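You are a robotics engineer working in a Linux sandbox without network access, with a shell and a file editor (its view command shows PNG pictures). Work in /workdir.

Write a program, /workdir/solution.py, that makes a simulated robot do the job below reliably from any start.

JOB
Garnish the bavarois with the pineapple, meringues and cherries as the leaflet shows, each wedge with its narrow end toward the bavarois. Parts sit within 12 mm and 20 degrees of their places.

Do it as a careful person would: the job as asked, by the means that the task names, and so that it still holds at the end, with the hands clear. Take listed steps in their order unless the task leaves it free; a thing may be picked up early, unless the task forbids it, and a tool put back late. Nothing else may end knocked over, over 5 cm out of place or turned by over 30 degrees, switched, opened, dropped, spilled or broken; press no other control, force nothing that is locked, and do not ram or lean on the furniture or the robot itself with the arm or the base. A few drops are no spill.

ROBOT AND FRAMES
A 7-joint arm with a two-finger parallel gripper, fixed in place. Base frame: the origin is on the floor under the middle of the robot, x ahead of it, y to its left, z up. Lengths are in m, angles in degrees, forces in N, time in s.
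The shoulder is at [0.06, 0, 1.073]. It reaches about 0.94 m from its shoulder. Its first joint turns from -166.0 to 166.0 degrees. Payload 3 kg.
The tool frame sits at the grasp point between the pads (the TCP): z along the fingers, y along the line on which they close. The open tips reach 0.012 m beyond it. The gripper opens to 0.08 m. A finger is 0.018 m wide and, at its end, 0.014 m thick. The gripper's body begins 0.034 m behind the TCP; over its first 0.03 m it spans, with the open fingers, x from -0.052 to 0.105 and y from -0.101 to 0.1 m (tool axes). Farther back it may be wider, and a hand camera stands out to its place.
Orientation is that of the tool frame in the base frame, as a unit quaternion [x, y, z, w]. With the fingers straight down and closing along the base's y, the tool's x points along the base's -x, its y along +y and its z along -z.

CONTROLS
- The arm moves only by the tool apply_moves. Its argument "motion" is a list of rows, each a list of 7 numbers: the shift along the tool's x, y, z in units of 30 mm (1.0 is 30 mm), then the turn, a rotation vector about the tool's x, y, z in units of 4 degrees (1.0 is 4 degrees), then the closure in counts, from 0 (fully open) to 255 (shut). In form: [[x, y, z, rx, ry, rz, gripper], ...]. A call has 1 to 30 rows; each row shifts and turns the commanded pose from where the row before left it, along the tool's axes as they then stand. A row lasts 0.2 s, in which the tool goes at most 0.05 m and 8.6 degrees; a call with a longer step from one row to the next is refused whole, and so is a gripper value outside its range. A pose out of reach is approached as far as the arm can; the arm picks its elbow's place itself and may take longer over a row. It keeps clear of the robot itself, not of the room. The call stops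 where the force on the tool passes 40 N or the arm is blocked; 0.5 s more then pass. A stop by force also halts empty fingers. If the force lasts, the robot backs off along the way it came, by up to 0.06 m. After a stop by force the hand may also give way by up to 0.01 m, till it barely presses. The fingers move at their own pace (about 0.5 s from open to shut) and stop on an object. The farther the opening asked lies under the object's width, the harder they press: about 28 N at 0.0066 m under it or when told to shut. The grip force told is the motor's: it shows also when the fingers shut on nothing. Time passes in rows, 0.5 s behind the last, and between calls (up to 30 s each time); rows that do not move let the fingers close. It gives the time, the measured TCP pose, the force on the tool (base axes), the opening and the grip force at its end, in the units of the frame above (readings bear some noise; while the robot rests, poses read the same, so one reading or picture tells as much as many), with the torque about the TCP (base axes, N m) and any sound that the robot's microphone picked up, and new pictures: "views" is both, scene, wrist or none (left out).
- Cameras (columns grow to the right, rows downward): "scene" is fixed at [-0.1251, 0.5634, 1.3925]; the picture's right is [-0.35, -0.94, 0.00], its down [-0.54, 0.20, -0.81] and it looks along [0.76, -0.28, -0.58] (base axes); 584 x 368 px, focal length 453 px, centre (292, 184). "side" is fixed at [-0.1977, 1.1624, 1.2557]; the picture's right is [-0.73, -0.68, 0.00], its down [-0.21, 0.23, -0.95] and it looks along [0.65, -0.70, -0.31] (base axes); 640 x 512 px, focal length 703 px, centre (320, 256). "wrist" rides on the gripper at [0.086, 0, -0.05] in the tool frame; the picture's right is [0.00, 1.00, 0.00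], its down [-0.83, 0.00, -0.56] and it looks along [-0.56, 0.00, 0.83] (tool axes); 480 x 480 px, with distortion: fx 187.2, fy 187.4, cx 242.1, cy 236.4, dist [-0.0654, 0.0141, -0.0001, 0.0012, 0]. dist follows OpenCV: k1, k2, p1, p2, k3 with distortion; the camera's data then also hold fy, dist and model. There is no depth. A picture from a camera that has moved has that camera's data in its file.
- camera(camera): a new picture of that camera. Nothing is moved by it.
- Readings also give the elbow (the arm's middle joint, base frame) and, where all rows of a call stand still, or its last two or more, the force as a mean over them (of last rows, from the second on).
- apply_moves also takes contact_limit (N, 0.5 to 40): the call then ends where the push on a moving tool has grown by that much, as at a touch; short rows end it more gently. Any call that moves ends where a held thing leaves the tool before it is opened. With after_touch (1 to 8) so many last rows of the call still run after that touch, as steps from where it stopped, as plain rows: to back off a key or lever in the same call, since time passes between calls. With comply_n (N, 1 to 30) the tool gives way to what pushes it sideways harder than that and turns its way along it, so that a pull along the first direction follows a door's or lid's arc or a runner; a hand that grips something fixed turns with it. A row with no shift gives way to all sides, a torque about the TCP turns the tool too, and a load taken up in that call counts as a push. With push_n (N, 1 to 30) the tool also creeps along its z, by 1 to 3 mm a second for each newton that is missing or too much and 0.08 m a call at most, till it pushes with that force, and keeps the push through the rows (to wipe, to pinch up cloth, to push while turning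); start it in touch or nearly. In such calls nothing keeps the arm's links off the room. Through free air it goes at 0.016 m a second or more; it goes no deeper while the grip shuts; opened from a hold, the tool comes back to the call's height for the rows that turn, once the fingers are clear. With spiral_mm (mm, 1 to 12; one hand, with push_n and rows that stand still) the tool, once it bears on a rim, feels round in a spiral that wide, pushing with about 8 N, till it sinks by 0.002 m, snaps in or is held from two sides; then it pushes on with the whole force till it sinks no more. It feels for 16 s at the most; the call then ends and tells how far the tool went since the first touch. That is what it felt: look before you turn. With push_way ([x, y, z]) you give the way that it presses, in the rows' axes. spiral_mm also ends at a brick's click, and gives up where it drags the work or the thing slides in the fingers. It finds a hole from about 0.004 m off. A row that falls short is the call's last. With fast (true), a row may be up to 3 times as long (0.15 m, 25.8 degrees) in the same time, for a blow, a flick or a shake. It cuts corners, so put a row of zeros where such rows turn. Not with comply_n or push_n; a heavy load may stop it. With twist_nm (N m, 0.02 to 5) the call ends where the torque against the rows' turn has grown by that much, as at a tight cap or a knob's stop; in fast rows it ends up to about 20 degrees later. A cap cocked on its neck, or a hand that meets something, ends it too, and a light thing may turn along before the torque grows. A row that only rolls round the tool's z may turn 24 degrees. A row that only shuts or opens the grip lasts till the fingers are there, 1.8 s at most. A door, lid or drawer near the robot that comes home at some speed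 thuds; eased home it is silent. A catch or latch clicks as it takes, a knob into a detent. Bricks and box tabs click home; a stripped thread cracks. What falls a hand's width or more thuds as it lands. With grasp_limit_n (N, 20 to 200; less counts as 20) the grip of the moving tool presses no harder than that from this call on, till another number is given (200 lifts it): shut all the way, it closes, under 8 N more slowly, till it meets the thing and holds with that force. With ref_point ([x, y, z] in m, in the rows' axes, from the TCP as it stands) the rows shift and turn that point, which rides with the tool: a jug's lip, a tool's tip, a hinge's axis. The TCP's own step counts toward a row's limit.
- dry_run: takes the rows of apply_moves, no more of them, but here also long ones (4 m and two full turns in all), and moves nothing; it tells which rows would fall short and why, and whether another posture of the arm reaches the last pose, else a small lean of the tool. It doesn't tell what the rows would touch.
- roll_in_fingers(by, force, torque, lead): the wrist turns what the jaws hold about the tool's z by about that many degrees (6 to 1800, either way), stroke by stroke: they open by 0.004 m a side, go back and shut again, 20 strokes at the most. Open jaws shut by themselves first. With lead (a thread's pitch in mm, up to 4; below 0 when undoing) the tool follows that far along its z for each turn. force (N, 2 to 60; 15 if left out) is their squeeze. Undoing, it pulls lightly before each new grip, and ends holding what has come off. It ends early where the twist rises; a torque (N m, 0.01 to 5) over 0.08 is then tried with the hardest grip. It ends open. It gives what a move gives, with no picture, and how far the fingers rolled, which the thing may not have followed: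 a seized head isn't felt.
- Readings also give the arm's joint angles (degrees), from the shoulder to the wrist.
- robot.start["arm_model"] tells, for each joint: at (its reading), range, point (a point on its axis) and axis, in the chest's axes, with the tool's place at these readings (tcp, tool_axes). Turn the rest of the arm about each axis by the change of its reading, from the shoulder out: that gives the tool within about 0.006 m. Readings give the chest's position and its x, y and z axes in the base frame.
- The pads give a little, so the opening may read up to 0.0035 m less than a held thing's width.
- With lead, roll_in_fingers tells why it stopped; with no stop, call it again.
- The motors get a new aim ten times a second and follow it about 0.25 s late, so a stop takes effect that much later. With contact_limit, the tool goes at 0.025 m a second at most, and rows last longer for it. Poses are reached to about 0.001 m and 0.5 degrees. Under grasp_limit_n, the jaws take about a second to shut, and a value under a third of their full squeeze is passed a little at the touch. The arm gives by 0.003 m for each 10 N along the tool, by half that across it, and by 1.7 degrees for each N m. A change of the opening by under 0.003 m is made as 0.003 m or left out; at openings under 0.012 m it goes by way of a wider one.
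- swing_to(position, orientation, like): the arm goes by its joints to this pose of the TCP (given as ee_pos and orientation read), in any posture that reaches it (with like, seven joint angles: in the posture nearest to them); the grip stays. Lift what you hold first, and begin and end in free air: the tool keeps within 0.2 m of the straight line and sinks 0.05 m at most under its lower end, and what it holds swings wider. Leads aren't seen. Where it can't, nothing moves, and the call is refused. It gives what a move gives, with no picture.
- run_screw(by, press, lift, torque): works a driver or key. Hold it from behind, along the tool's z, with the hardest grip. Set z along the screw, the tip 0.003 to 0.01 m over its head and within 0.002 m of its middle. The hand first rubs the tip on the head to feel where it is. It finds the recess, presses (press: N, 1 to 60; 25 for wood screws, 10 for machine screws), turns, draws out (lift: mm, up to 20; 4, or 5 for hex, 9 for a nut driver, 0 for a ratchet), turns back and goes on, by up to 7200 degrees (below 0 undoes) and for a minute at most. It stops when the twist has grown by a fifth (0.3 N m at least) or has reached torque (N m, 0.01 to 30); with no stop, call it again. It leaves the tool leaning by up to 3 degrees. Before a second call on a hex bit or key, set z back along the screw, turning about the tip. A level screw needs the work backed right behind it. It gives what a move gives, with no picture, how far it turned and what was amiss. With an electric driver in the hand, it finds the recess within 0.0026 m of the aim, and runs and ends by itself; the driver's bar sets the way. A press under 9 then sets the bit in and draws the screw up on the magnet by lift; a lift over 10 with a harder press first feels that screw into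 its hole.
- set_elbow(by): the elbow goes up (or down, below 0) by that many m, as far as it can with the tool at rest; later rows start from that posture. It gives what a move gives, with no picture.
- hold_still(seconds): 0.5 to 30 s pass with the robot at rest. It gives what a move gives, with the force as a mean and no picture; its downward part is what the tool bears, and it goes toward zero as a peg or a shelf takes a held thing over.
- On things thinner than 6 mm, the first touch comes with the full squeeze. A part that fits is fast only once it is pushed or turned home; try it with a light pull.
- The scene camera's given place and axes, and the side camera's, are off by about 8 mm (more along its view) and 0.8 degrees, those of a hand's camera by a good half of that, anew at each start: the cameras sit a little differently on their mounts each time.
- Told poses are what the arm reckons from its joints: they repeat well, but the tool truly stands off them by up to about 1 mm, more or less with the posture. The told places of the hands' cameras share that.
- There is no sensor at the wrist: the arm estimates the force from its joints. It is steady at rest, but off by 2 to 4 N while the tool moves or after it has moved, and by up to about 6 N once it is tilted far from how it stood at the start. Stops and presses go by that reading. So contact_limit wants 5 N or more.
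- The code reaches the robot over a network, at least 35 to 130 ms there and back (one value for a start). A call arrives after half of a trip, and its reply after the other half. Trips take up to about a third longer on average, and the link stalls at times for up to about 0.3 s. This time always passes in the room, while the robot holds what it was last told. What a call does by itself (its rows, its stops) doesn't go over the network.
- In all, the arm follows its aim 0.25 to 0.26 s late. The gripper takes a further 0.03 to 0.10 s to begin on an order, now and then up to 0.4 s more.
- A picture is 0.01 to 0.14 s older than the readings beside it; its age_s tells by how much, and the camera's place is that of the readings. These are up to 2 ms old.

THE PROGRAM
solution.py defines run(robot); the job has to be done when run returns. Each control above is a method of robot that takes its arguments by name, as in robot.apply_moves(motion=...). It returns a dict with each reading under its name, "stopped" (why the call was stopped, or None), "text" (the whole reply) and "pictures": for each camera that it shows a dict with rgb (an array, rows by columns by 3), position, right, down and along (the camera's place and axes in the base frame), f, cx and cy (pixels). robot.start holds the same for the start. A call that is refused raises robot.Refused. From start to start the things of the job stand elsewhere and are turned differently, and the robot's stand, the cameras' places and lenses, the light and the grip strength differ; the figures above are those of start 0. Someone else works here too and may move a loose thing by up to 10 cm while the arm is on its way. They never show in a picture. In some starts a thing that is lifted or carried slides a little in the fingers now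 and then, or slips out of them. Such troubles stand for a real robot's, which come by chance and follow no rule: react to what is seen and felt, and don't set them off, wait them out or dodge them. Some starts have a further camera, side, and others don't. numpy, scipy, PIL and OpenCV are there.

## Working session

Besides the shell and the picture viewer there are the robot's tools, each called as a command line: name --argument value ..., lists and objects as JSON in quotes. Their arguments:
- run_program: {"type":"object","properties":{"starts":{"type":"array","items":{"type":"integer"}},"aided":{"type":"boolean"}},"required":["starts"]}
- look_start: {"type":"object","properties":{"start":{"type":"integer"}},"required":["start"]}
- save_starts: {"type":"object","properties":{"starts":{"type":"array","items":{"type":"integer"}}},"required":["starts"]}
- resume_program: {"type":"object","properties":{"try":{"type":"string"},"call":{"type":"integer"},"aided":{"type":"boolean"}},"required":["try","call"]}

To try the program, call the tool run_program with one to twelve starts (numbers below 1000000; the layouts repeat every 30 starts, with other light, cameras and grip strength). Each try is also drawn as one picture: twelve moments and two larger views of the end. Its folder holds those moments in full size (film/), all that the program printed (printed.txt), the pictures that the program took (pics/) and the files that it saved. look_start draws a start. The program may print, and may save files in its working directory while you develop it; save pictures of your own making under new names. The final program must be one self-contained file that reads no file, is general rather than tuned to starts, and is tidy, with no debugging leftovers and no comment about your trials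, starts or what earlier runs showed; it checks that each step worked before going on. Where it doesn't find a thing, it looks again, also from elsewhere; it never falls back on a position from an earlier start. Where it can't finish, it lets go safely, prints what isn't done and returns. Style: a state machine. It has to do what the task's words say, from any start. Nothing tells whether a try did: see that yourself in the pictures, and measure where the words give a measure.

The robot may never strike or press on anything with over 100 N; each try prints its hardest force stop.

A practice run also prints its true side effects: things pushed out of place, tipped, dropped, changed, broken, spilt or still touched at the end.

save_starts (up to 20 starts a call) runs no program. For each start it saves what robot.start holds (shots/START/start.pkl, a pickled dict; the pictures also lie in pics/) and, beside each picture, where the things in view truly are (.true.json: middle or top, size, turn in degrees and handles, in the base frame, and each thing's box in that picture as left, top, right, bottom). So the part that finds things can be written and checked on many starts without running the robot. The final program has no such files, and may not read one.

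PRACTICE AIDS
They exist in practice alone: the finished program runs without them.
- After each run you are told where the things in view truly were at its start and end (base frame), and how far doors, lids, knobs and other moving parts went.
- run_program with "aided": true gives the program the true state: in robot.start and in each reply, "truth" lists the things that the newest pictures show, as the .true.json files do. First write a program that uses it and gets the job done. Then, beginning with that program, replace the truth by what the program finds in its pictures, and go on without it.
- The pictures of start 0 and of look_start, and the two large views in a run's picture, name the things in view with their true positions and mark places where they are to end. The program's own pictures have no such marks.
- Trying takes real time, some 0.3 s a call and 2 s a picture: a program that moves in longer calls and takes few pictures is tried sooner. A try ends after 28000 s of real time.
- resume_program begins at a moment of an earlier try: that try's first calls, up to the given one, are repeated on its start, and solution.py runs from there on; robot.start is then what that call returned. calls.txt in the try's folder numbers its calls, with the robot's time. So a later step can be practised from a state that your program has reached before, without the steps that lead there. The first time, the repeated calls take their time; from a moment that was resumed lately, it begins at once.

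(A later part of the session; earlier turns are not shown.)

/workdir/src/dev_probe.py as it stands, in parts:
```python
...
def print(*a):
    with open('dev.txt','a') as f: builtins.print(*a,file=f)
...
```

```bash
cd /workdir && cat > w/cyc.py <<'E'
import sys
for d in sys.argv[2:]:
  for blk in open(f'/workdir/runs/{d}/cyc.txt').read().split('PART ')[1:]:
    L=blk.strip().split('\n')
    if sys.argv[1] not in L[0]: continue
    o=[]
    for l in L[1:]:
        v,a,o0,dt,op,f,dq,oq,fq,s=l.split()
        o.append('%s%.1f%s:%s/%s%s'%(v,float(a),'*' if float(dt)>4 else '+' if float(dt)>1.5 else '',op,f,'>%s/%s'%(oq,fq) if abs(float(oq)-float(op))>0.25 or abs(float(f)-float(fq))>1.5 else '')+('*' if float(dq)>2 else ''))
    print(d[9:],L[0][:9],' '.join(o))
E
python3 w/cyc.py cherry 041_start27 | head -3; python3 w/cyc.py 'ring ' 041_start27 041_start4;  python3 w/cyc.py meringue 041_start27 | head -4; grep '40 N' runs/041_start4/dev.txt | cut -c1-200
```

```text
27 cherry [0 A16.9:12.2/31.6>16.6/0.1 B17.2:17.6/0.0 A17.6:17.6/0.0 B16.9:16.6/0.1 B16.9:16.6/0.0 A17.6:17.6/0.1 A17.9:17.6/0.2 B17.6:17.6/0.1 B17.9:17.6/0.0 B17.9:17.6/0.0 A16.9:16.6/0.1 B16.9:16.6/0.1 A16.9:16.6/0.1 A17.2:17.6/0.1 B17.9:17.6/0.1 A17.6:17.6/0.1 B16.9:16.6/0.1 B17.9:17.6/0.1 B17.6:17.6/0.0 A17.2:17.6/0.1 A17.2:17.6/0.1 A16.9:16.6/0.1 A17.6:17.6/0.0 B16.9:16.6/0.1 B16.9:16.6/0.1 B17.9:17.6/0.1 A17.9:17.6/0.0 B16.9:16.6/0.0 A17.2:17.6/0.1 A17.9:17.6/0.1
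27 cherry [0 B17.6:16.3/3.8>17.3/0.0 A17.9:18.2/0.1 B17.6:17.3/0.0 B16.9:17.3/0.0 B17.9:18.2/0.0 B16.9:17.3/0.1 A17.2:17.3/0.0 B16.9:17.3/0.0 B17.2:17.3/0.1 A17.6:17.3/0.1 B17.2:17.3/0.1 A17.6:17.3/0.1 A17.6:17.3/0.0 A16.9:17.3/0.0 A17.6:17.3/0.0 A16.9:17.3/0.1 A17.6:17.3/0.0 A17.6:17.3/0.1 B17.6:17.3/0.0 A16.9:17.3/0.0 A16.9:17.3/0.1 A17.2:17.3/0.0 A17.6:17.3/0.0 A16.9:17.3/0.0 A17.2:17.3/0.1 A17.9:18.2/0.0 A17.2:17.3/0.0 B17.6:17.3/0.0 B17.2:17.3/0.0 A17.9:18.2/0.2
27 cherry [0 B17.6:18.6/6.3 B17.6:18.2/8.1 A17.9:18.2/7.9 A16.9:17.9/9.6 B17.6:12.5/28.2>17.6/0.1 B17.6:17.6/0.1 B17.2:17.6/0.0 B16.9:16.6/0.1 B17.2:17.6/0.0 B17.9:17.6/0.0 A17.9:17.6/0.1 A17.6:17.6/0.0 A17.9:17.6/0.0 B16.9:16.6/0.1 B17.2:17.6/0.0 A17.9:17.6/0.1 A17.9:17.6/0.0 A17.6:17.6/0.0 B16.9:16.6/0.0 B17.2:17.6/0.1 A17.2:17.6/0.2 A17.6:17.6/0.0 B17.2:17.6/0.2 B17.2:17.6/0.1 B17.9:17.6/0.0 A16.9:16.6/0.0 A17.9:17.6/0.1 A17.9:17.6/0.1 A17.6:17.6/0.1 A17.2:17.6/0.1
27 ring [0.0 A49.2:49.8/14.4>49.6/2.7 A49.2:48.6/6.2 B48.3:48.2/0.1 A49.9:50.2/0.0 A49.2:49.3/0.1 A48.6:48.2/0.0 B48.3:48.2/0.0 B49.6:49.3/0.0 A48.3:48.2/0.2 A49.2:49.3/0.1 A49.9:50.2/0.1 A48.6:48.2/0.0 A48.6:48.2/0.1 B49.6:49.3/0.0 B49.6:49.3/0.0 B49.2:49.3/0.0 A48.3:48.2/0.1 A49.6:49.3/0.1 B49.9:50.2/0.1 A48.3:48.2/0.1 A49.2:49.3/0.1 B48.6:48.2/0.0 A49.2:49.3/0.0 A48.9:49.3/0.0 B48.6:48.2/0.0 A48.3:48.2/0.0 B49.9:50.2/0.0 B49.9:50.2/0.0 A48.3:48.2/0.1 A48.9:49.3/0.0
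4 ring [0.0 A49.2:51.0/7.0 A49.2:50.7/7.6 A48.9:50.4/8.4 A49.2:50.4/8.8 B49.6:50.7/6.5 B48.3:50.1/10.1 A48.9:50.7/6.9 B49.9:51.0/5.1 B49.2:50.7/7.2 A48.3:49.8/10.8 A48.9:50.4/6.8 A48.3:49.8/11.2 B49.9:51.0/4.7 A49.2:50.4/6.7 A49.6:50.7/4.9 B48.6:50.4/7.0 B48.3:50.1/7.6 A48.9:50.1/8.5 B48.9:50.4/5.9 B49.6:50.7/5.7 B48.9:50.4/7.1 A48.9:50.1/8.0 B49.9:50.4/2.5>51.0/4.7 A48.9:50.4/6.2 B48.9:46.5/3.9>48.4/0.0 B48.6:48.4/0.1 A48.9:48.4/0.0 B49.2:49.6/0.1 B48.3:48.4/0.0 A48.6:48.4/0.1
27 meringue  B27.3:27.4/0.9 A26.7:26.9/2.1 B27.0:27.2/1.1 B27.0:26.7/0.0 B27.0:26.7/0.1 B27.3:27.7/0.0 A27.6:27.7/0.0 B27.6:27.7/0.1 B26.7:26.7/0.2 B27.0:26.7/0.0 B26.7:26.7/0.1 A27.3:27.7/0.0 B27.3:27.7/0.0 B26.7:26.7/0.1 A27.3:27.7/0.1 A26.7:26.7/0.0 B27.0:26.7/0.1 A26.7:26.7/0.1 A27.6:27.7/0.1 B26.7:26.7/0.1 B27.3:27.7/0.0 A27.0:26.7/0.0 A27.0:26.7/0.1 B27.3:27.7/0.1 A27.3:27.7/0.1 B26.7:26.7/0.0 A26.7:26.7/0.0 A27.0:26.7/0.0 A26.7:26.7/0.0 A27.3:27.7/0.1
27 meringue  B27.3:26.6/8.1 A27.3*:27.8/0.5 B26.7:26.9/0.1 A27.3:26.9/0.1 B26.7:26.9/0.1 B27.3:26.9/0.1 B26.7:26.9/0.0 B27.6:27.8/0.0 B26.7:26.9/0.1 B26.7:26.9/0.1 A27.3:26.9/0.0 B26.7:26.9/0.1 B27.3:26.9/0.1 B27.3:26.9/0.1 B27.6:27.8/0.1 B26.7:26.9/0.0 B27.3:26.9/0.0 A27.0:26.9/0.0 A27.3:26.9/0.1 A27.0:26.9/0.0 A26.7:26.9/0.2 B27.0:26.9/0.1 A26.7:26.9/0.1 A27.3:26.9/0.1 B27.3:26.9/0.0 B27.0:26.9/0.1 A27.3:26.9/0.0 A27.6:27.8/0.1 A26.7:26.9/0.1 B26.7:26.9/0.1
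27 meringue  A27.0:26.9/0.0 A27.3:26.9/0.1 A27.0:26.9/0.1 B27.0:26.9/0.1 B26.7:26.9/0.2 B27.0:26.9/0.1 B27.0:26.9/0.1 A26.7:26.9/0.1 B27.3:26.9/0.0 A27.6:27.8/0.0 A27.6:27.8/0.0 B27.0:26.9/0.1 A26.7:26.9/0.0 A27.0:26.9/0.1 A26.7:26.9/0.0 A27.0:26.9/0.2 B26.7:26.9/0.1 A27.3:26.9/0.0 B27.0:26.9/0.0 A27.0:26.9/0.0 A27.0:26.9/0.1 A27.6:27.8/0.0 A26.7:26.9/0.1 B27.3:26.9/0.0 A27.0:26.9/0.1 A27.3:26.9/0.0 B27.0:26.9/0.2 B27.3:26.9/0.1 B26.7:26.9/0.1 B27.0:26.9/0.1
27 meringue  A26.7+:27.0/0.0 A26.7:27.0/0.0 B27.0:27.0/0.0 A27.0:27.0/0.0 B26.7:27.0/0.0 A27.0:27.0/0.0 A27.0:27.0/0.0 B27.3:27.0/0.0 B27.3:27.0/0.0 B27.3:27.0/0.0 A27.3:27.0/0.2 B27.3+:27.0/0.1 B27.0:27.0/0.1 A27.3:27.0/0.0 A27.3:27.0/0.0 A27.0:27.0/0.0 B26.7:27.0/0.0 A27.6:28.0/0.1 A27.0:27.0/0.1 B27.6:28.0/0.0 B27.3:27.0/0.0 A27.6:28.0/0.1 A27.6:28.0/0.1 B27.0:27.0/0.1 A27.0:27.0/0.1 B27.3:27.0/0.0 A27.0:27.0/0.2 B27.0:27.0/0.0 A27.0:27.0/0.0 A27.3:27.0/0.0
   ! choose 1301.6 [-0.0265, 0.5241, 0.7594] [-0.2, 0.5, -0.2] 0.021 30.3 ['stopped in row 2: the force on the tool passed its limit at 40 N (the readings are from after the stop); the commanded pose 
```

```bash
cd /workdir && cat > w/cyc2.py <<'E'
import sys
for d in sys.argv[1:]:
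  for blk in open(f'/workdir/runs/{d}/cyc.txt').read().split('PART ')[1:]:
    L=blk.strip().split('\n'); R=[l.split() for l in L[1:]]
    last=max([i for i,r in enumerate(R) if float(r[5])>0.45],default=-1)
    o=[]
    for v,a,o0,dt,op,f,dq,oq,fq,s in R[:last+2]:
        o.append('%s%.1f(%s)%s/%s%s'%(v,float(a),dt,op,f,'>%s/%s'%(oq,fq) if abs(float(oq)-float(op))>0.25 or abs(float(f)-float(fq))>1.5 else '')+('*' if float(dq)>2 else ''))
    print(d[9:],L[0][:6],len(o),' '.join(o[-9:]))
E
python3 w/cyc2.py 041_start27 041_start4
```

```text
27 cherry 2 A16.9(1.4)12.2/31.6>16.6/0.1 B17.2(1.0)17.6/0.0
27 cherry 2 B17.6(1.0)16.3/3.8>17.3/0.0 A17.9(1.0)18.2/0.1
27 cherry 6 B17.6(1.2)18.6/6.3 B17.6(1.1)18.2/8.1 A17.9(0.9)18.2/7.9 A16.9(0.8)17.9/9.6 B17.6(1.3)12.5/28.2>17.6/0.1 B17.6(1.2)17.6/0.1
27 cherry 3 B16.9(1.1)17.9/6.4 B16.9(1.2)16.2/6.2>17.3/0.1 A17.6(1.0)17.3/0.1
27 mering 4 B27.3(1.0)27.4/0.9 A26.7(0.9)26.9/2.1 B27.0(1.1)27.2/1.1 B27.0(1.5)26.7/0.0
27 mering 3 B27.3(1.5)26.6/8.1 A27.3(5.5)27.8/0.5 B26.7(1.1)26.9/0.1
27 mering 1 A27.0(1.1)26.9/0.0
27 mering 1 A26.7(1.7)27.0/0.0
27 ring [ 3 A49.2(0.8)49.8/14.4>49.6/2.7 A49.2(1.2)48.6/6.2 B48.3(1.0)48.2/0.1
27 wedge  30 B22.9(1.2)24.6/16.4 B22.6(1.7)24.5/17.5 A22.6(0.9)24.5/18.4 B22.3(1.1)24.3/18.2 A22.9(0.9)24.6/16.0 A22.0(0.8)24.3/21.0 B22.3(1.4)24.3/19.6 B22.9(2.1)24.6/14.4 A22.6(1.5)24.6/14.6
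27 wedge  30 A22.3(0.8)24.0/14.2 A23.2(1.0)24.6/7.1 B22.0(1.2)23.8/15.9 A22.9(1.4)24.3/10.4 A23.2(0.9)24.3/10.7 B22.9(1.3)24.2/10.3 A22.3(1.0)23.8/15.0 B22.6(1.2)24.0/12.8 A23.5(0.8)24.3/9.6
27 wedge  30 A22.3(1.5)24.0/14.4 A22.6(1.3)24.2/14.0 A22.9(1.9)24.5/10.6 B22.6(1.0)24.2/14.1 B22.6(1.2)24.2/11.8 B22.9(1.4)24.3/11.7 A23.2(1.5)24.5/9.4 B22.9(1.2)24.3/11.8 A22.6(0.9)24.0/13.9
27 wedge  30 A22.6(1.3)24.5/14.4 A23.2(1.1)24.5/13.7 B23.2(1.3)24.6/11.1 B22.6(1.5)24.5/14.1 B22.3(1.7)24.3/17.6 A22.0(1.5)24.3/18.1 B22.0(1.6)24.2/18.4 B22.0(1.7)24.2/17.8 B23.2(1.1)24.6/11.1
4 cherry 1 B17.6(1.5)17.1/0.2
4 cherry 3 A17.2(1.1)18.2/4.3 B16.9(1.7)17.1/2.8 B16.9(2.2)16.8/0.1
4 cherry 5 A16.9(1.1)18.2/6.1 A17.2(1.0)18.2/3.9 B17.6(1.2)18.5/4.6 A17.9(1.1)17.9/0.7 B16.9(1.0)16.8/0.1
4 cherry 13 A16.9(1.0)17.9/5.6 B16.9(1.1)18.2/4.9 B17.2(1.5)18.2/4.7 B17.2(1.3)18.2/4.3 B17.6(1.2)18.2/4.6 B17.6(1.2)18.2/4.7 B16.9(1.0)17.9/7.9 A17.6(0.9)16.2/34.7>17.1/0.1 B17.9(1.2)18.2/0.0
4 mering 11 B27.6(1.1)27.7/1.5 B27.0(1.2)27.4/3.1 A27.0(1.2)26.6/8.1 B27.0(1.0)27.4/2.8 A27.0(1.3)26.6/8.5 A27.3(0.8)27.7/0.3 A27.0(0.8)27.4/2.2 B27.3(1.2)27.7/1.5 A27.3(5.6)27.7/0.1
4 mering 1 A27.0(1.0)26.9/0.1
4 mering 3 B27.0(1.2)26.9/0.6 A27.3(1.0)26.9/0.5 B26.7(1.0)26.9/0.0
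4 mering 28 A27.3(1.0)27.4/0.0 B27.0(1.2)27.4/0.1 B27.6(1.0)27.4/0.0 B27.6(1.2)27.4/0.1 B26.7(1.4)26.6/2.0 A26.7(5.7)26.9/0.9 A27.0(0.9)27.2/1.0 B27.0(5.8)27.2/0.6 A27.3(1.0)27.2/0.1
4 ring [ 26 A48.9(1.0)50.1/8.5 B48.9(1.2)50.4/5.9 B49.6(1.2)50.7/5.7 B48.9(1.2)50.4/7.1 A48.9(1.1)50.1/8.0 B49.9(1.4)50.4/2.5>51.0/4.7 A48.9(0.8)50.4/6.2 B48.9(1.5)46.5/3.9>48.4/0.0 B48.6(1.0)48.4/0.1
4 wedge  30 B23.2(1.5)24.9/10.2 B23.2(1.1)25.2/8.8 A22.9(0.9)24.9/11.9 A22.0(1.0)24.6/15.8 A22.3(1.0)24.6/14.6 A23.2(1.3)24.9/10.6 A22.6(1.1)24.6/14.4 A22.6(1.0)24.9/12.1 B22.9(1.2)24.9/11.6
4 wedge  30 A22.9(1.2)24.9/11.2>24.6/11.9 A22.3(1.1)24.6/12.5 B22.6(1.1)24.6/11.9 B23.2(1.1)24.9/9.8 B22.6(1.2)24.6/13.7 A22.9(1.1)24.9/10.1 B22.9(1.1)24.6/11.4 B22.9(1.2)24.9/9.6 A22.9(1.0)24.6/10.9
4 wedge  30 B22.9(1.2)23.0/1.4 A22.3(1.0)22.7/3.2 B22.3(1.4)21.8/7.9 B22.3(1.2)22.7/3.3 A22.9(1.0)23.0/1.7 B22.0(1.2)22.7/3.5 A23.5(0.8)23.8/0.0 A23.2(1.2)23.8/0.0 B22.3(1.5)20.4/35.1
4 wedge  30 A23.2(1.0)24.9/9.5 B22.3(1.3)24.6/13.3 A22.6(1.0)24.6/11.9 B22.3(1.3)24.6/12.5 B22.3(1.2)24.4/16.6 A22.3(1.0)24.4/15.6 A22.3(1.0)24.4/15.6 A22.6(1.0)24.6/11.7 A23.5(0.8)25.2/6.6
```

```bash
cd /workdir; wc -l src/*.py; cat src/d_job.py
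```

```text
   206 src/a_head.py
   328 src/b_plan.py
   485 src/c_view.py
   431 src/d_job.py
   119 src/dev_aided.py
    27 src/dev_cycle.py
    92 src/dev_probe.py
    50 src/dev_probe2.py
    51 src/dev_probe3.py
    40 src/dev_probe4.py
    36 src/dev_probe5.py
    14 src/dev_squeeze.py
    28 src/dev_topple.py
    59 src/dev_wrap.py
  1966 total


# --------------------------------------------------------------------------
# Driving the robot
# --------------------------------------------------------------------------

TOUCH = 6.0                     # N on the tool that end a careful move
FAINT_GRIP, LIGHT_GRIP, FIRM_GRIP = 0.4, 1.0, 11.0      # N between the pads
GRIP_STEP = MAX_OPENING / 255


class Hand:
    """Moves the tool through Poses, works the grip and takes the hand camera's pictures."""

    def __init__(self, robot):
        self.robot, self.reading = robot, robot.start
        self.closure = 0
        self.held = None            # the kind of part in the fingers
        self.mount = np.zeros(6)
        self.aim_pos, self.aim_axes = self.measured()

    def measured(self):
        return np.array(self.reading["ee_pos"], float), Rotation.from_quat(self.reading["orientation"]).as_matrix()

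    @property
    def pose(self):
        _, y, z = self.aim_axes.T
        heading = bearing(y) + 90.0
        return Pose(self.aim_pos, heading, np.degrees(np.arctan2(z @ unit(heading), -z[2])))

    @property
    def opening(self):
        return self.reading["opening"]

    @property
    def force(self):
        """Between the pads."""
        return self.reading["grasp_force"]

    @property
    def twist(self):
        """How far the upper arm is turned about its length; 0 with the elbow straight up."""
        return abs(self.reading["joint angles"][2])

    @property
    def wound_up(self):
        """Whether the upper arm or the forearm is turned so far that the joints would soon run out."""
        return self.twist > 75.0 or abs(self.reading["joint angles"][4]) > 135.0

    def still_row(self):
        return [0.0] * 6 + [self.closure]

    def send(self, rows, **options):
        for start in range(0, len(rows), 30):
            self.reading = self.robot.apply_moves(motion=rows[start:start + 30], **options)
            stopped, slack = self.reading["stopped"], self.force < LIGHT_GRIP
            if self.held and ("left the tool" in str(stopped) or (slack and self.held.squeeze_to)):
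                self.held = None
            if stopped or "out of reach" in self.reading["text"]:
                self.aim_pos, self.aim_axes = self.measured()
                return False
        return True

    def move(self, way, step=0.035, **options):
        """Go through these poses; tells whether the last was reached."""
        rows, pos, axes = [], self.aim_pos, self.aim_axes
        for start, goal in zip([self.pose] + way, way):
            for pose in interpolate(start, goal, step, 7.0):
                turn = Rotation.from_matrix(axes.T @ pose.axes).as_rotvec(degrees=True)
                rows.append([*map(float, axes.T @ (pose.pos - pos) / 0.03), *map(float, turn / 4.0), self.closure])
                pos, axes = pose.pos, pose.axes
        if not self.send(rows + [self.still_row()], **options):
            return False
        true_pos, true_axes = self.measured()
        miss, skew = np.linalg.norm(true_pos - pos), np.degrees(Rotation.from_matrix(true_axes.T @ axes).magnitude())
        self.aim_pos, self.aim_axes = (true_pos, true_axes) if miss > 0.0015 or skew > 0.8 else (pos, axes)
        return miss < 0.004 and skew < 2.5

    def raise_elbow(self):
        self.reading = self.robot.set_elbow(by=0.2)

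    def unwind(self, goal):
        """Swing to this pose with the arm straightened. The tool swings wide, so the pose has to be high over everything."""
        like = [float(bearing(goal.pos - SHOULDER)), 0.0, 0.0, 120.0, 0.0, 50.0, 0.0]
        self.reading = self.robot.swing_to(position=goal.pos.tolist(), like=like,
                                           orientation=Rotation.from_matrix(goal.axes).as_quat().tolist())
        self.aim_pos, self.aim_axes = self.measured()

    def lower(self, goal):
        """Go down gently; tells whether the goal was reached. The force is only estimated, so a touch is checked once."""
        for _ in range(2):
            self.move([goal], 0.004, contact_limit=TOUCH)
            if np.linalg.norm(self.measured()[0] - goal.pos) < 0.0025:
                return True
        return False

    def ask_opening(self, opening):
        """The fingers go to this opening during the next call."""
        self.closure = int(round(255 - opening / GRIP_STEP))

    def grip(self, opening):
        """Bring the fingers to this opening, and give the force between them."""
        self.held = None
        self.ask_opening(opening)
        self.send([self.still_row()])
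        return self.force

    def pinch(self, width):
        """Close till the pads just bear, and give a part that is barely touched or caught askew time to settle.

        So small a step is only made by way of a wider opening.
        """
        opening, widest = width, width + 0.0005
        for _ in range(20):
            self.grip(opening + 0.005)
            force = self.grip(opening)
            if force > LIGHT_GRIP and self.opening < widest:
                return True
            if force < FAINT_GRIP:
                opening -= GRIP_STEP
        return False

    def squeeze(self, width, tightest):
        """Close on a soft part step by step, till it is held firmly or the opening is the tightest that it bears."""
        opening = max(width - 0.002, tightest)
        while self.grip(opening) < FIRM_GRIP and opening > tightest:
            opening = max(opening - np.interp(self.force, [0.0, FIRM_GRIP], [0.0025, 0.001]), tightest)
            self.grip(opening + 0.006)
        return self.force > LIGHT_GRIP

    def take(self, part):
        kind = part.kind
        width = np.ptp(part.placed(kind.hull) @ self.aim_axes[:, 1])
        bears = self.squeeze(width, kind.squeeze_to) if kind.squeeze_to else self.pinch(kind.width)
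        self.held = kind if bears and self.opening < kind.width + 0.005 else None
        return bool(self.held)

    def look(self):
        picture = self.robot.camera(camera="wrist")["pictures"]
        return wrist_view({**self.reading, "pictures": picture}, self.mount)


# --------------------------------------------------------------------------
# The job
# --------------------------------------------------------------------------

class State(Enum):
    FIND_PLATE = auto()
    MEASURE_PLATE = auto()
    FIND_TRAYS = auto()
    CHOOSE = auto()
    SEARCH = auto()
    APPROACH = auto()
    ALIGN = auto()
    GRASP = auto()
    CARRY = auto()
    PLACE = auto()
    INSPECT = auto()
    RECOVER = auto()
    FINISH = auto()
    DONE = auto()


MAX_VISITS = {State.FIND_PLATE: 3, State.FIND_TRAYS: 3, State.SEARCH: 12, State.APPROACH: 60,
              State.GRASP: 30, State.RECOVER: 15, State.INSPECT: 60}
SAFE_Z = 1.08                   # over everything on the table
CLOSE_VIEW, TRAY_VIEW, PLATE_VIEW = 0.16, 0.20, 0.27    # camera heights


class Job:
    """Each state is a method of the same name that gives the next state."""

    def __init__(self, robot):
        self.robot, self.hand, self.world = robot, Hand(robot), World()
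        self.visits = Counter()
        self.kind = None            # of the step in hand
        self.transfer = None
        self.searched = set()       # kinds that were searched for in vain since one of them was last moved
        self.overview = None

    def run(self):
        state = State.FIND_PLATE
        while state is not State.DONE:
            self.visits[state] += 1
            if self.visits[state] > MAX_VISITS.get(state, np.inf):
                state = State.FINISH
            try:
                state = getattr(self, state.name.lower())()
            except self.robot.Refused as refusal:
                print(f"The robot refused a call: {refusal}")
                state = State.DONE if state is State.FINISH else State.FINISH

    # ---- Moving and looking

    def travel(self, goal, opening):
        """Go to this pose clear of everything, with the arm kept from winding up; tells whether that worked."""
        hand = self.hand
        if hand.twist > 25.0:
            hand.raise_elbow()
        if hand.wound_up and not hand.held:
            hand.unwind(self.stand_back(self.world.plate.pos))
        return hand.move(route(self.world, hand.pose, goal, opening))

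    def stand_back(self, target, turn=0.0):
        """Go high up, short of this point; gives the pose aimed at."""
        goal = facing_back(at_height(target, SAFE_Z) - 0.16 * unit(bearing(target - SHOULDER)), turn)
        self.hand.move([self.hand.pose.at(max(SAFE_Z, self.hand.pose.pos[2])), goal])
        return goal

    def look_from_afar(self, target, turn=0.0):
        self.hand.ask_opening(MAX_OPENING)
        self.stand_back(target, turn)
        return self.hand.look()

    def look_down_at(self, target, height):
        """The picture from over this point, or None if the camera can't get there."""
        pose = vantage(self.world, self.hand.pose, at_height(target, TRAY_Z), height, self.hand.opening)
        if pose is None:
            return None
        self.travel(pose, self.hand.opening)
        return self.hand.look()

    def survey(self, target, height):
        """Look from over this point, and give the parts that are seen."""
        view = self.look_down_at(target, height)
        return observe(self.world, view) if view else []

    def sight_part(self, slack, turn_slack):
        """Look, and give the part of the transfer as far as is known now, if that is about where it was."""
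        observe(self.world, self.hand.look())
        return next((part for part in self.world.parts if part.matches(self.transfer.part, slack, turn_slack)), None)

    def aim_at(self, part):
        """Shift the grasp along with a better measure of its part; tells whether it is still free."""
        old, pick = self.transfer.part, self.transfer.pick
        turn = line_angle(part.yaw - old.yaw) if part.directed else 0.0
        pick = Pose(pick.pos + part.pos - old.pos, pick.heading + turn, pick.lean)
        self.transfer = replace(self.transfer, part=part, pick=pick)
        return np.isfinite(grasp_cost(self.world, pick, part.kind, part))

    # ---- Getting to know the table

    def find_plate(self):
        seen = [find_plate(View(picture), SHOULDER, 0.95) for picture in self.robot.start["pictures"].values()]
        guesses = [middle for score, middle in sorted(seen, key=first, reverse=True) if score > PLATE_SCORE]
        for guess in guesses + [SHOULDER + 0.6 * unit(a) for a in (0.0, 45.0, 90.0, -45.0, -90.0)]:
            view = self.look_from_afar(guess)
            score, middle = find_plate(view, guess, 0.3)
            if score > PLATE_SCORE and level_distance(middle, guess) > 0.08:
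                view = self.look_from_afar(middle)
                score, middle = find_plate(view, middle, 0.08)
            if score > PLATE_SCORE:
                self.world.plate, self.overview = Site(middle), view
                self.locate_leaflet()
                return State.MEASURE_PLATE
        return State.FINISH

    def locate_leaflet(self):
        for turn in (0.0, 40.0, -40.0):
            view = self.look_from_afar(self.world.plate.pos, turn) if turn else self.overview
            score, site = find_leaflet(view, self.world.plate)
            if score > LEAFLET_SCORE:
                self.world.leaflet = site
                return

    def measure_plate(self):
        """See the hollows from all sides, which also tells how the hand's camera truly sits."""
        sightings = []
        for turn, z in ((-80.0, 0.90), (0.0, 0.93), (90.0, 0.88), (180.0, 0.91)):
            self.travel(facing_back(at_height(self.world.plate.pos, z), turn), MAX_OPENING)
            view = self.hand.look()
            hollows = find_hollows(view, self.world.plate.pos)
            if hollows:
                sightings.append((view, *hollows))
        if len(sightings) >= 3:
            mount, site, misfit = calibrate(sightings)
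            if misfit < 1.0:
                self.hand.mount, self.world.plate = mount, site
                self.overview.mounted(mount)
                return State.FIND_TRAYS
        return State.FIND_PLATE

    def find_trays(self):
        """Each tray is looked for where the overview shows most of its garnishes."""
        world = self.world
        for hint in tray_hints(world, self.overview):
            if len(world.trays) == 2 or any(level_distance(hint, tray.pos) < 0.16 for tray in world.trays):
                continue
            view = self.look_down_at(hint, TRAY_VIEW + 0.04)
            score, tray = find_tray(view, hint) if view else (0.0, None)
            if score > TRAY_SCORE:
                world.trays.append(tray)
                self.survey(tray.pos, TRAY_VIEW)
        if len(world.trays) == 2:
            return State.CHOOSE
        self.overview = self.look_from_afar(world.plate.pos, 50.0 * (-1) ** self.visits[State.FIND_TRAYS])
        return State.FIND_TRAYS

    # ---- Garnishing

    def choose(self):
        """Take up the first step that is open and can be gone on with."""
        for kind in filter(self.world.open_places, STEPS):
            self.kind, self.transfer = kind, plan_transfer(self.world, kind)
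            if kind not in self.searched and (self.world.missing(kind) > 0 or not self.transfer):
                return State.SEARCH
            if self.transfer:
                return State.APPROACH
        return State.FINISH

    def search(self):
        """Look for a part that is missing or can't be taken: where it was last, on the trays and the plate, then all round."""
        world, kind, middle = self.world, self.kind, self.world.plate.pos
        traces = [part.pos for part in reversed(world.traces) if part.kind is kind][:3]
        near = [(pos, height) for height in (TRAY_VIEW, CLOSE_VIEW) for pos in traces]
        trays = [(tray.pos, TRAY_VIEW) for tray in world.trays]
        sides = [(middle + 0.12 * unit(a), CLOSE_VIEW) for a in world.plate.yaw + np.arange(22.5, 360.0, 90.0)]
        table = [(middle + r * unit(a), PLATE_VIEW) for r in (0.25, 0.45) for a in np.arange(0.0, 360.0, 45.0)]
        for target, height in near + trays + sides + table:
            if level_distance(target, SHOULDER) > STAND_RADIUS:
                for part in self.survey(target, height):
                    if part.kind is kind and on_table(part):    # or on the floor beyond its edge
                        self.survey(part.pos, CLOSE_VIEW)
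            if world.missing(kind) <= 0 and (not world.open_places(kind) or plan_transfer(world, kind)):
                return State.CHOOSE
        self.searched.add(kind)
        return State.CHOOSE

    def approach(self):
        opening = open_width(self.kind)
        self.hand.ask_opening(opening)
        if not self.travel(overlook(self.transfer.pick, HOVER), opening):
            return State.RECOVER
        part = self.sight_part(0.006, 10.0)
        if part is None or part not in self.world.loose_parts(self.kind) or not self.aim_at(part):
            self.world.balks.append(self.transfer.pick)
            return State.CHOOSE
        return State.ALIGN

    def align(self):
        """From just over the part, check that it still lies where the last look showed it."""
        if not self.hand.move([overlook(self.transfer.pick, self.kind.height + 0.004)], 0.015):
            return State.RECOVER
        before = self.transfer.part
        part = self.sight_part(0.004, 6.0)
        if part is not None:
            part.pos = (part.pos + before.pos) / 2
            if self.aim_at(part):
                return State.GRASP
        self.world.balks.append(self.transfer.pick)
        self.hand.move([self.hand.pose.raised(0.03)], 0.015)
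        return State.CHOOSE

    def grasp(self):
        hand, pick = self.hand, self.transfer.pick
        if not (hand.lower(pick) and hand.take(self.transfer.part)):
            return State.RECOVER
        self.world.parts.remove(self.transfer.part)
        self.searched.discard(self.kind)
        for rise in (0.006, 0.025):
            if not (hand.move([pick.raised(rise)], 0.012) and hand.held and hand.force > FAINT_GRIP):
                return State.RECOVER
        return State.CARRY

    def carry(self):
        arrived = self.travel(self.transfer.put.raised(0.025), self.kind.width)
        return State.PLACE if arrived and self.hand.held else State.RECOVER

    def place(self):
        hand, put = self.hand, self.transfer.put
        hand.lower(put.raised(0.0015))
        hand.grip(open_width(self.kind))
        self.world.parts.append(replace(self.transfer.place, fall=self.transfer.part.fall))     # till it is seen
        hand.move([hand.pose.raised(0.04)], 0.015)
        return State.INSPECT

    def inspect(self):
        """Check where the plate stands and that the part is seen in its place; after the last one, that all are."""
        world, place = self.world, self.transfer.place
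        if level_distance(place.pos, world.plate.pos) > PLATE_RADIUS:
            self.survey(place.pos, TRAY_VIEW)
            return State.CHOOSE
        view = self.look_down_at(world.plate.pos, PLATE_VIEW) or self.hand.look()
        score, middle = find_plate(view, world.plate.pos, 0.15)
        if score > PLATE_SCORE and level_distance(middle, world.plate.pos) > 0.009:
            hollows = find_hollows(view, middle)
            world.plate = hollows[0] if hollows else Site(middle, world.plate.yaw)
            return State.INSPECT
        shown = observe(world, view)
        places = [place] if any(map(world.open_places, STEPS)) else sum(map(world.places, STEPS), [])
        for place in places:
            if not any(map(place.matches, shown)):
                shown += self.survey(place.pos, TRAY_VIEW)
        return State.CHOOSE

    def recover(self):
        """After a stop, a failed grip or a slip: set down what is still held, rise and look again."""
        self.let_go()
        world, here = self.world, self.hand.pose.pos
        world.balks.append(self.transfer.pick)
        world.traces.append(Part(self.kind, at_height(here, world.floor_under(here))))
        self.survey(here, TRAY_VIEW)
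        return State.CHOOSE

    def let_go(self):
        hand = self.hand
        if hand.held:
            pick = self.transfer.pick
            if level_distance(hand.pose.pos, pick.pos) > 0.005:
                self.travel(pick.raised(0.025), self.kind.width)
            hand.lower(pick.raised(0.001))
        hand.grip(open_width(self.kind))
        hand.move([hand.pose.raised(0.04)], 0.015)

    def finish(self):
        """Leave the hand empty and clear of everything, and say what isn't done."""
        if self.world.plate is None:
            print("Not done: the bavarois was not found.")
            return State.DONE
        if self.hand.held:
            self.let_go()
        if self.hand.pose.pos[2] < TOP_Z + 0.1:
            self.travel(facing_back(at_height(self.world.plate.pos, TOP_Z + 0.15)), self.hand.opening)
        undone = [f"{len(places)} of {kind.count} ({kind.name})" for kind in STEPS
                  if (places := self.world.open_places(kind))]
        print("Not done; still to be placed: " + ", ".join(undone) + "." if undone else "The bavarois is garnished.")
        return State.DONE


def run(robot):
    Job(robot).run()
```

```bash
cd /workdir; diff src_bak_037/d_job.py src/d_job.py; diff src_bak_037/a_head.py src/a_head.py; diff src_bak_037/b_plan.py src/b_plan.py; diff src_bak_037/c_view.py src/c_view.py; cat src/a_head.py
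```

```text
8c8
< FAINT_GRIP, LIGHT_GRIP = 0.4, 1.0      # N between the pads
---
> FAINT_GRIP, LIGHT_GRIP, FIRM_GRIP = 0.4, 1.0, 11.0      # N between the pads
123,124c123,134
<     def take(self, kind):
<         bears = self.grip(kind.squeeze_to) > LIGHT_GRIP if kind.squeeze_to else self.pinch(kind.width)
---
>     def squeeze(self, width, tightest):
>         """Close on a soft part step by step, till it is held firmly or the opening is the tightest that it bears."""
>         opening = max(width - 0.002, tightest)
>         while self.grip(opening) < FIRM_GRIP and opening > tightest:
>             opening = max(opening - np.interp(self.force, [0.0, FIRM_GRIP], [0.0025, 0.001]), tightest)
>             self.grip(opening + 0.006)
>         return self.force > LIGHT_GRIP
> 
>     def take(self, part):
>         kind = part.kind
>         width = np.ptp(part.placed(kind.hull) @ self.aim_axes[:, 1])
>         bears = self.squeeze(width, kind.squeeze_to) if kind.squeeze_to else self.pinch(kind.width)
322c332
<         if not self.travel(self.transfer.pick.raised(HOVER), opening):
---
>         if not self.travel(overlook(self.transfer.pick, HOVER), opening):
332c342
<         if not self.hand.move([self.transfer.pick.raised(self.kind.height + 0.004)], 0.015):
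---
>         if not self.hand.move([overlook(self.transfer.pick, self.kind.height + 0.004)], 0.015):
346c356
<         if not (hand.lower(pick) and hand.take(self.kind)):
---
>         if not (hand.lower(pick) and hand.take(self.transfer.part)):
88c88
<     squeeze_to: float   # the opening that holds it gently; None for a brittle part, which is felt for
---
>     squeeze_to: float   # the tightest opening that it bears; None for a brittle part, which is barely touched
185a186,190
> def overlook(pick, rise):
>     """The pose so high over a grasp; higher where its lean lowers the camera, so that the view stays steep."""
>     return pick.raised(rise + 0.0018 * max(-pick.lean, 0.0))
> 
> 
"""Garnish the pineapple bavarois as its leaflet shows.

The leaflet's steps: four wedges on the plate between the hollows, narrow end
inward; four meringues on the plate in line with the hollows; the ring on the
middle of the top; a cherry in each hollow.

Lengths are in m and angles in degrees, in the base frame unless noted.
"""

from collections import Counter
from dataclasses import dataclass, field, replace
from enum import Enum, auto
from functools import cache, cached_property
from itertools import product

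import cv2
import numpy as np
from scipy.ndimage import uniform_filter1d
from scipy.optimize import least_squares, linear_sum_assignment
from scipy.spatial.transform import Rotation

# --------------------------------------------------------------------------
# The things of the job
# --------------------------------------------------------------------------

TABLE_Z = 0.740
TRAY_Z, TRAY_RIM_Z = 0.744, 0.752
TRAY_HALF = np.array([0.100, 0.125])
PLATE_Z, PLATE_RIM_Z = 0.748, 0.755
PLATE_WELL_RADIUS, PLATE_RADIUS = 0.114, 0.132
TOP_Z, TOP_RADIUS, FOOT_RADIUS = 0.818, 0.061, 0.081
GARNISH_RADIUS = 0.098          # wedges and meringues, from the plate's middle
HOLLOW_RADIUS = 0.042           # hollows, from the plate's middle
HOLLOW_DEPTH = 0.002
LEAFLET_WIDTH, LEAFLET_LENGTH, LEAFLET_LEAN = 0.420, 0.297, 28.0
STAND_RADIUS = 0.28

PLACE_SLACK, TURN_SLACK = 0.007, 12.0       # well inside the 12 mm and 20 degrees allowed

UP = np.array([0.0, 0.0, 1.0])


def unit(angle):
    """The level unit vector(s) that point toward the given angle(s)."""
    a = np.radians(angle)
    return np.stack([np.cos(a), np.sin(a), np.zeros_like(a)], axis=-1)


def bearing(vector):
    return np.degrees(np.arctan2(vector[..., 1], vector[..., 0]))


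def wrap(angle, low=-180.0):
    return (angle - low) % 360.0 + low


def line_angle(angle):
    """The angle between two lines, from -90 to 90."""
    return wrap(2 * angle) / 2


def level_distance(a, b):
    return np.hypot(a[..., 0] - b[..., 0], a[..., 1] - b[..., 1])


def first(pair):
    return pair[0]


def at_height(point, z):
    return np.array([point[0], point[1], z])


def revolved(profile):
    """Points on a body of revolution, from (radius, height) pairs."""
    circle = unit(np.arange(0.0, 360.0, 10.0))
    return np.vstack([r * circle + z * UP for r, z in profile])


@dataclass(frozen=True, eq=False)
class Kind:
    """A kind of garnish. Its frame has the origin in the middle of its foot."""
    name: str
    count: int
    height: float
    radius: float       # of an upright cylinder that holds it
    width: float        # between the pads
    squeeze_to: float   # the tightest opening that it bears; None for a brittle part, which is barely touched
    tip_gaps: tuple     # heights of the fingertips over its foot at which it holds well
    hull: np.ndarray    # points whose convex hull is its shape
    falls: tuple = ()   # the ways it lies after a fall: a turn about its z, then a tilt toward x


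WEDGE = Kind("wedge", 4, 0.016, 0.017, 0.025, 0.021, (0.002, 0.005, 0.0095), np.array(   # x: toward the wide end
    [(x, side * y, z) for x, y in ((-0.011, 0.0067), (0.011, 0.0122))
     for side in (-1, 1) for z in (0.0, 0.016)]), falls=((104.0, 90.0), (0.0, 90.0), (180.0, 90.0)))
MERINGUE = Kind("meringue", 4, 0.027, 0.014, 0.028, None, (0.003, 0.0045), revolved(
    [(0.0095, 0.0), (0.014, 0.005), (0.013, 0.011), (0.008, 0.018), (0.0005, 0.0265)]), falls=((0.0, 128.0),))
RING = Kind("ring", 1, 0.015, 0.027, 0.052, 0.0467, (0.004,), revolved(
    [(0.024, 0.0), (0.0265, 0.003), (0.0265, 0.011), (0.024, 0.014)]))
CHERRY = Kind("cherry", 4, 0.018, 0.010, 0.020, 0.0157, (0.005,), revolved(
    [(0.0096 * np.cos(a), 0.009 + 0.0094 * np.sin(a)) for a in np.radians(np.arange(-70, 71, 20))]))
STEPS = (WEDGE, MERINGUE, RING, CHERRY)


UPRIGHT = (0.0, 0.0)
WAIST = 0.008 * UP      # the point of a part that lies over its position, however it has fallen


@dataclass(eq=False)
class Part:
    """A garnish, or a place for one."""
    kind: Kind
    pos: np.ndarray
    yaw: float = 0.0
    fall: tuple = UPRIGHT

    @property
    def fallen(self):
        return self.fall != UPRIGHT

    @property
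    def directed(self):
        """Whether its yaw matters."""
        return self.kind is WEDGE or self.fallen

    @property
    def rotation(self):
        return Rotation.from_euler("zyz", [*self.fall, self.yaw], degrees=True).as_matrix()

    def placed(self, points):
        """Where these points of its kind's frame are."""
        rotation = self.rotation
        return self.pos + (points - WAIST) @ rotation.T - ((self.kind.hull - WAIST) @ rotation[2]).min() * UP

    def matches(self, other, slack=PLACE_SLACK, turn_slack=TURN_SLACK):
        if other.kind is not self.kind or other.fallen != self.fallen:
            return False
        distance = np.linalg.norm(other.pos - self.pos)
        if self.fallen:     # a part that lies is measured less well
            return distance < 2 * slack and abs(line_angle(other.yaw - self.yaw)) < 30.0
        return distance < slack and (not self.directed or abs(wrap(other.yaw - self.yaw)) < turn_slack)


def on_table(part):
    return part.pos[2] < (TABLE_Z + TRAY_Z) / 2


@dataclass(eq=False)
class Site:
    """Where a larger thing stands, and how it is turned."""
    pos: np.ndarray
    yaw: float = 0.0

    def local(self, points):
        offset = points - self.pos
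        return offset @ unit(self.yaw), offset @ unit(self.yaw + 90.0)


@dataclass
class World:
    plate: Site = None      # yaw: toward one of the hollows
    leaflet: Site = None    # the middle of its lower edge; yaw: along that edge, to the right
    trays: list = field(default_factory=list)
    parts: list = field(default_factory=list)
    traces: list = field(default_factory=list)      # where parts were when they went missing
    balks: list = field(default_factory=list)       # tool poses at which a grasp came to nothing

    def places(self, kind):
        """Where the leaflet shows the parts of this kind."""
        middle = at_height(self.plate.pos, 0.0)
        if kind is RING:
            return [Part(kind, middle + TOP_Z * UP)]
        radius, z, turn = {WEDGE: (GARNISH_RADIUS, PLATE_Z, 45.0),
                           MERINGUE: (GARNISH_RADIUS, PLATE_Z, 0.0),
                           CHERRY: (HOLLOW_RADIUS, TOP_Z - HOLLOW_DEPTH, 0.0)}[kind]
        angles = self.plate.yaw + turn + 90.0 * np.arange(4)
        return [Part(kind, middle + radius * unit(a) + z * UP, a) for a in angles]

    def open_places(self, kind):
        return [place for place in self.places(kind) if not any(map(place.matches, self.parts))]

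    def loose_parts(self, kind):
        return [part for part in self.parts if part.kind is kind and not any(map(part.matches, self.places(kind)))]

    def missing(self, kind):
        return kind.count - sum(part.kind is kind for part in self.parts)

    def lost(self, kind):
        """Whether a part of this kind has gone missing, and so may lie anywhere and anyhow."""
        return self.missing(kind) > 0 and any(trace.kind is kind for trace in self.traces)

    def tray_margin(self, point):
        """How far this point lies inside a tray's edge."""
        return max(((TRAY_HALF - np.abs(tray.local(point))).min() for tray in self.trays), default=-np.inf)

    def top_under(self, point):
        """The height of the bavarois at this point."""
        return TOP_Z - HOLLOW_DEPTH * any(level_distance(point, hollow.pos) < 0.01 for hollow in self.places(CHERRY))

    def floor_under(self, point):
        """The height of the plate, tray or table at this point."""
        radius = level_distance(point, self.plate.pos)
        if radius < PLATE_RADIUS:
            return np.interp(radius, [PLATE_WELL_RADIUS - 0.005, PLATE_RADIUS], [PLATE_Z, PLATE_RIM_Z])
        return TRAY_Z if self.tray_margin(point) > 0 else TABLE_Z
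```

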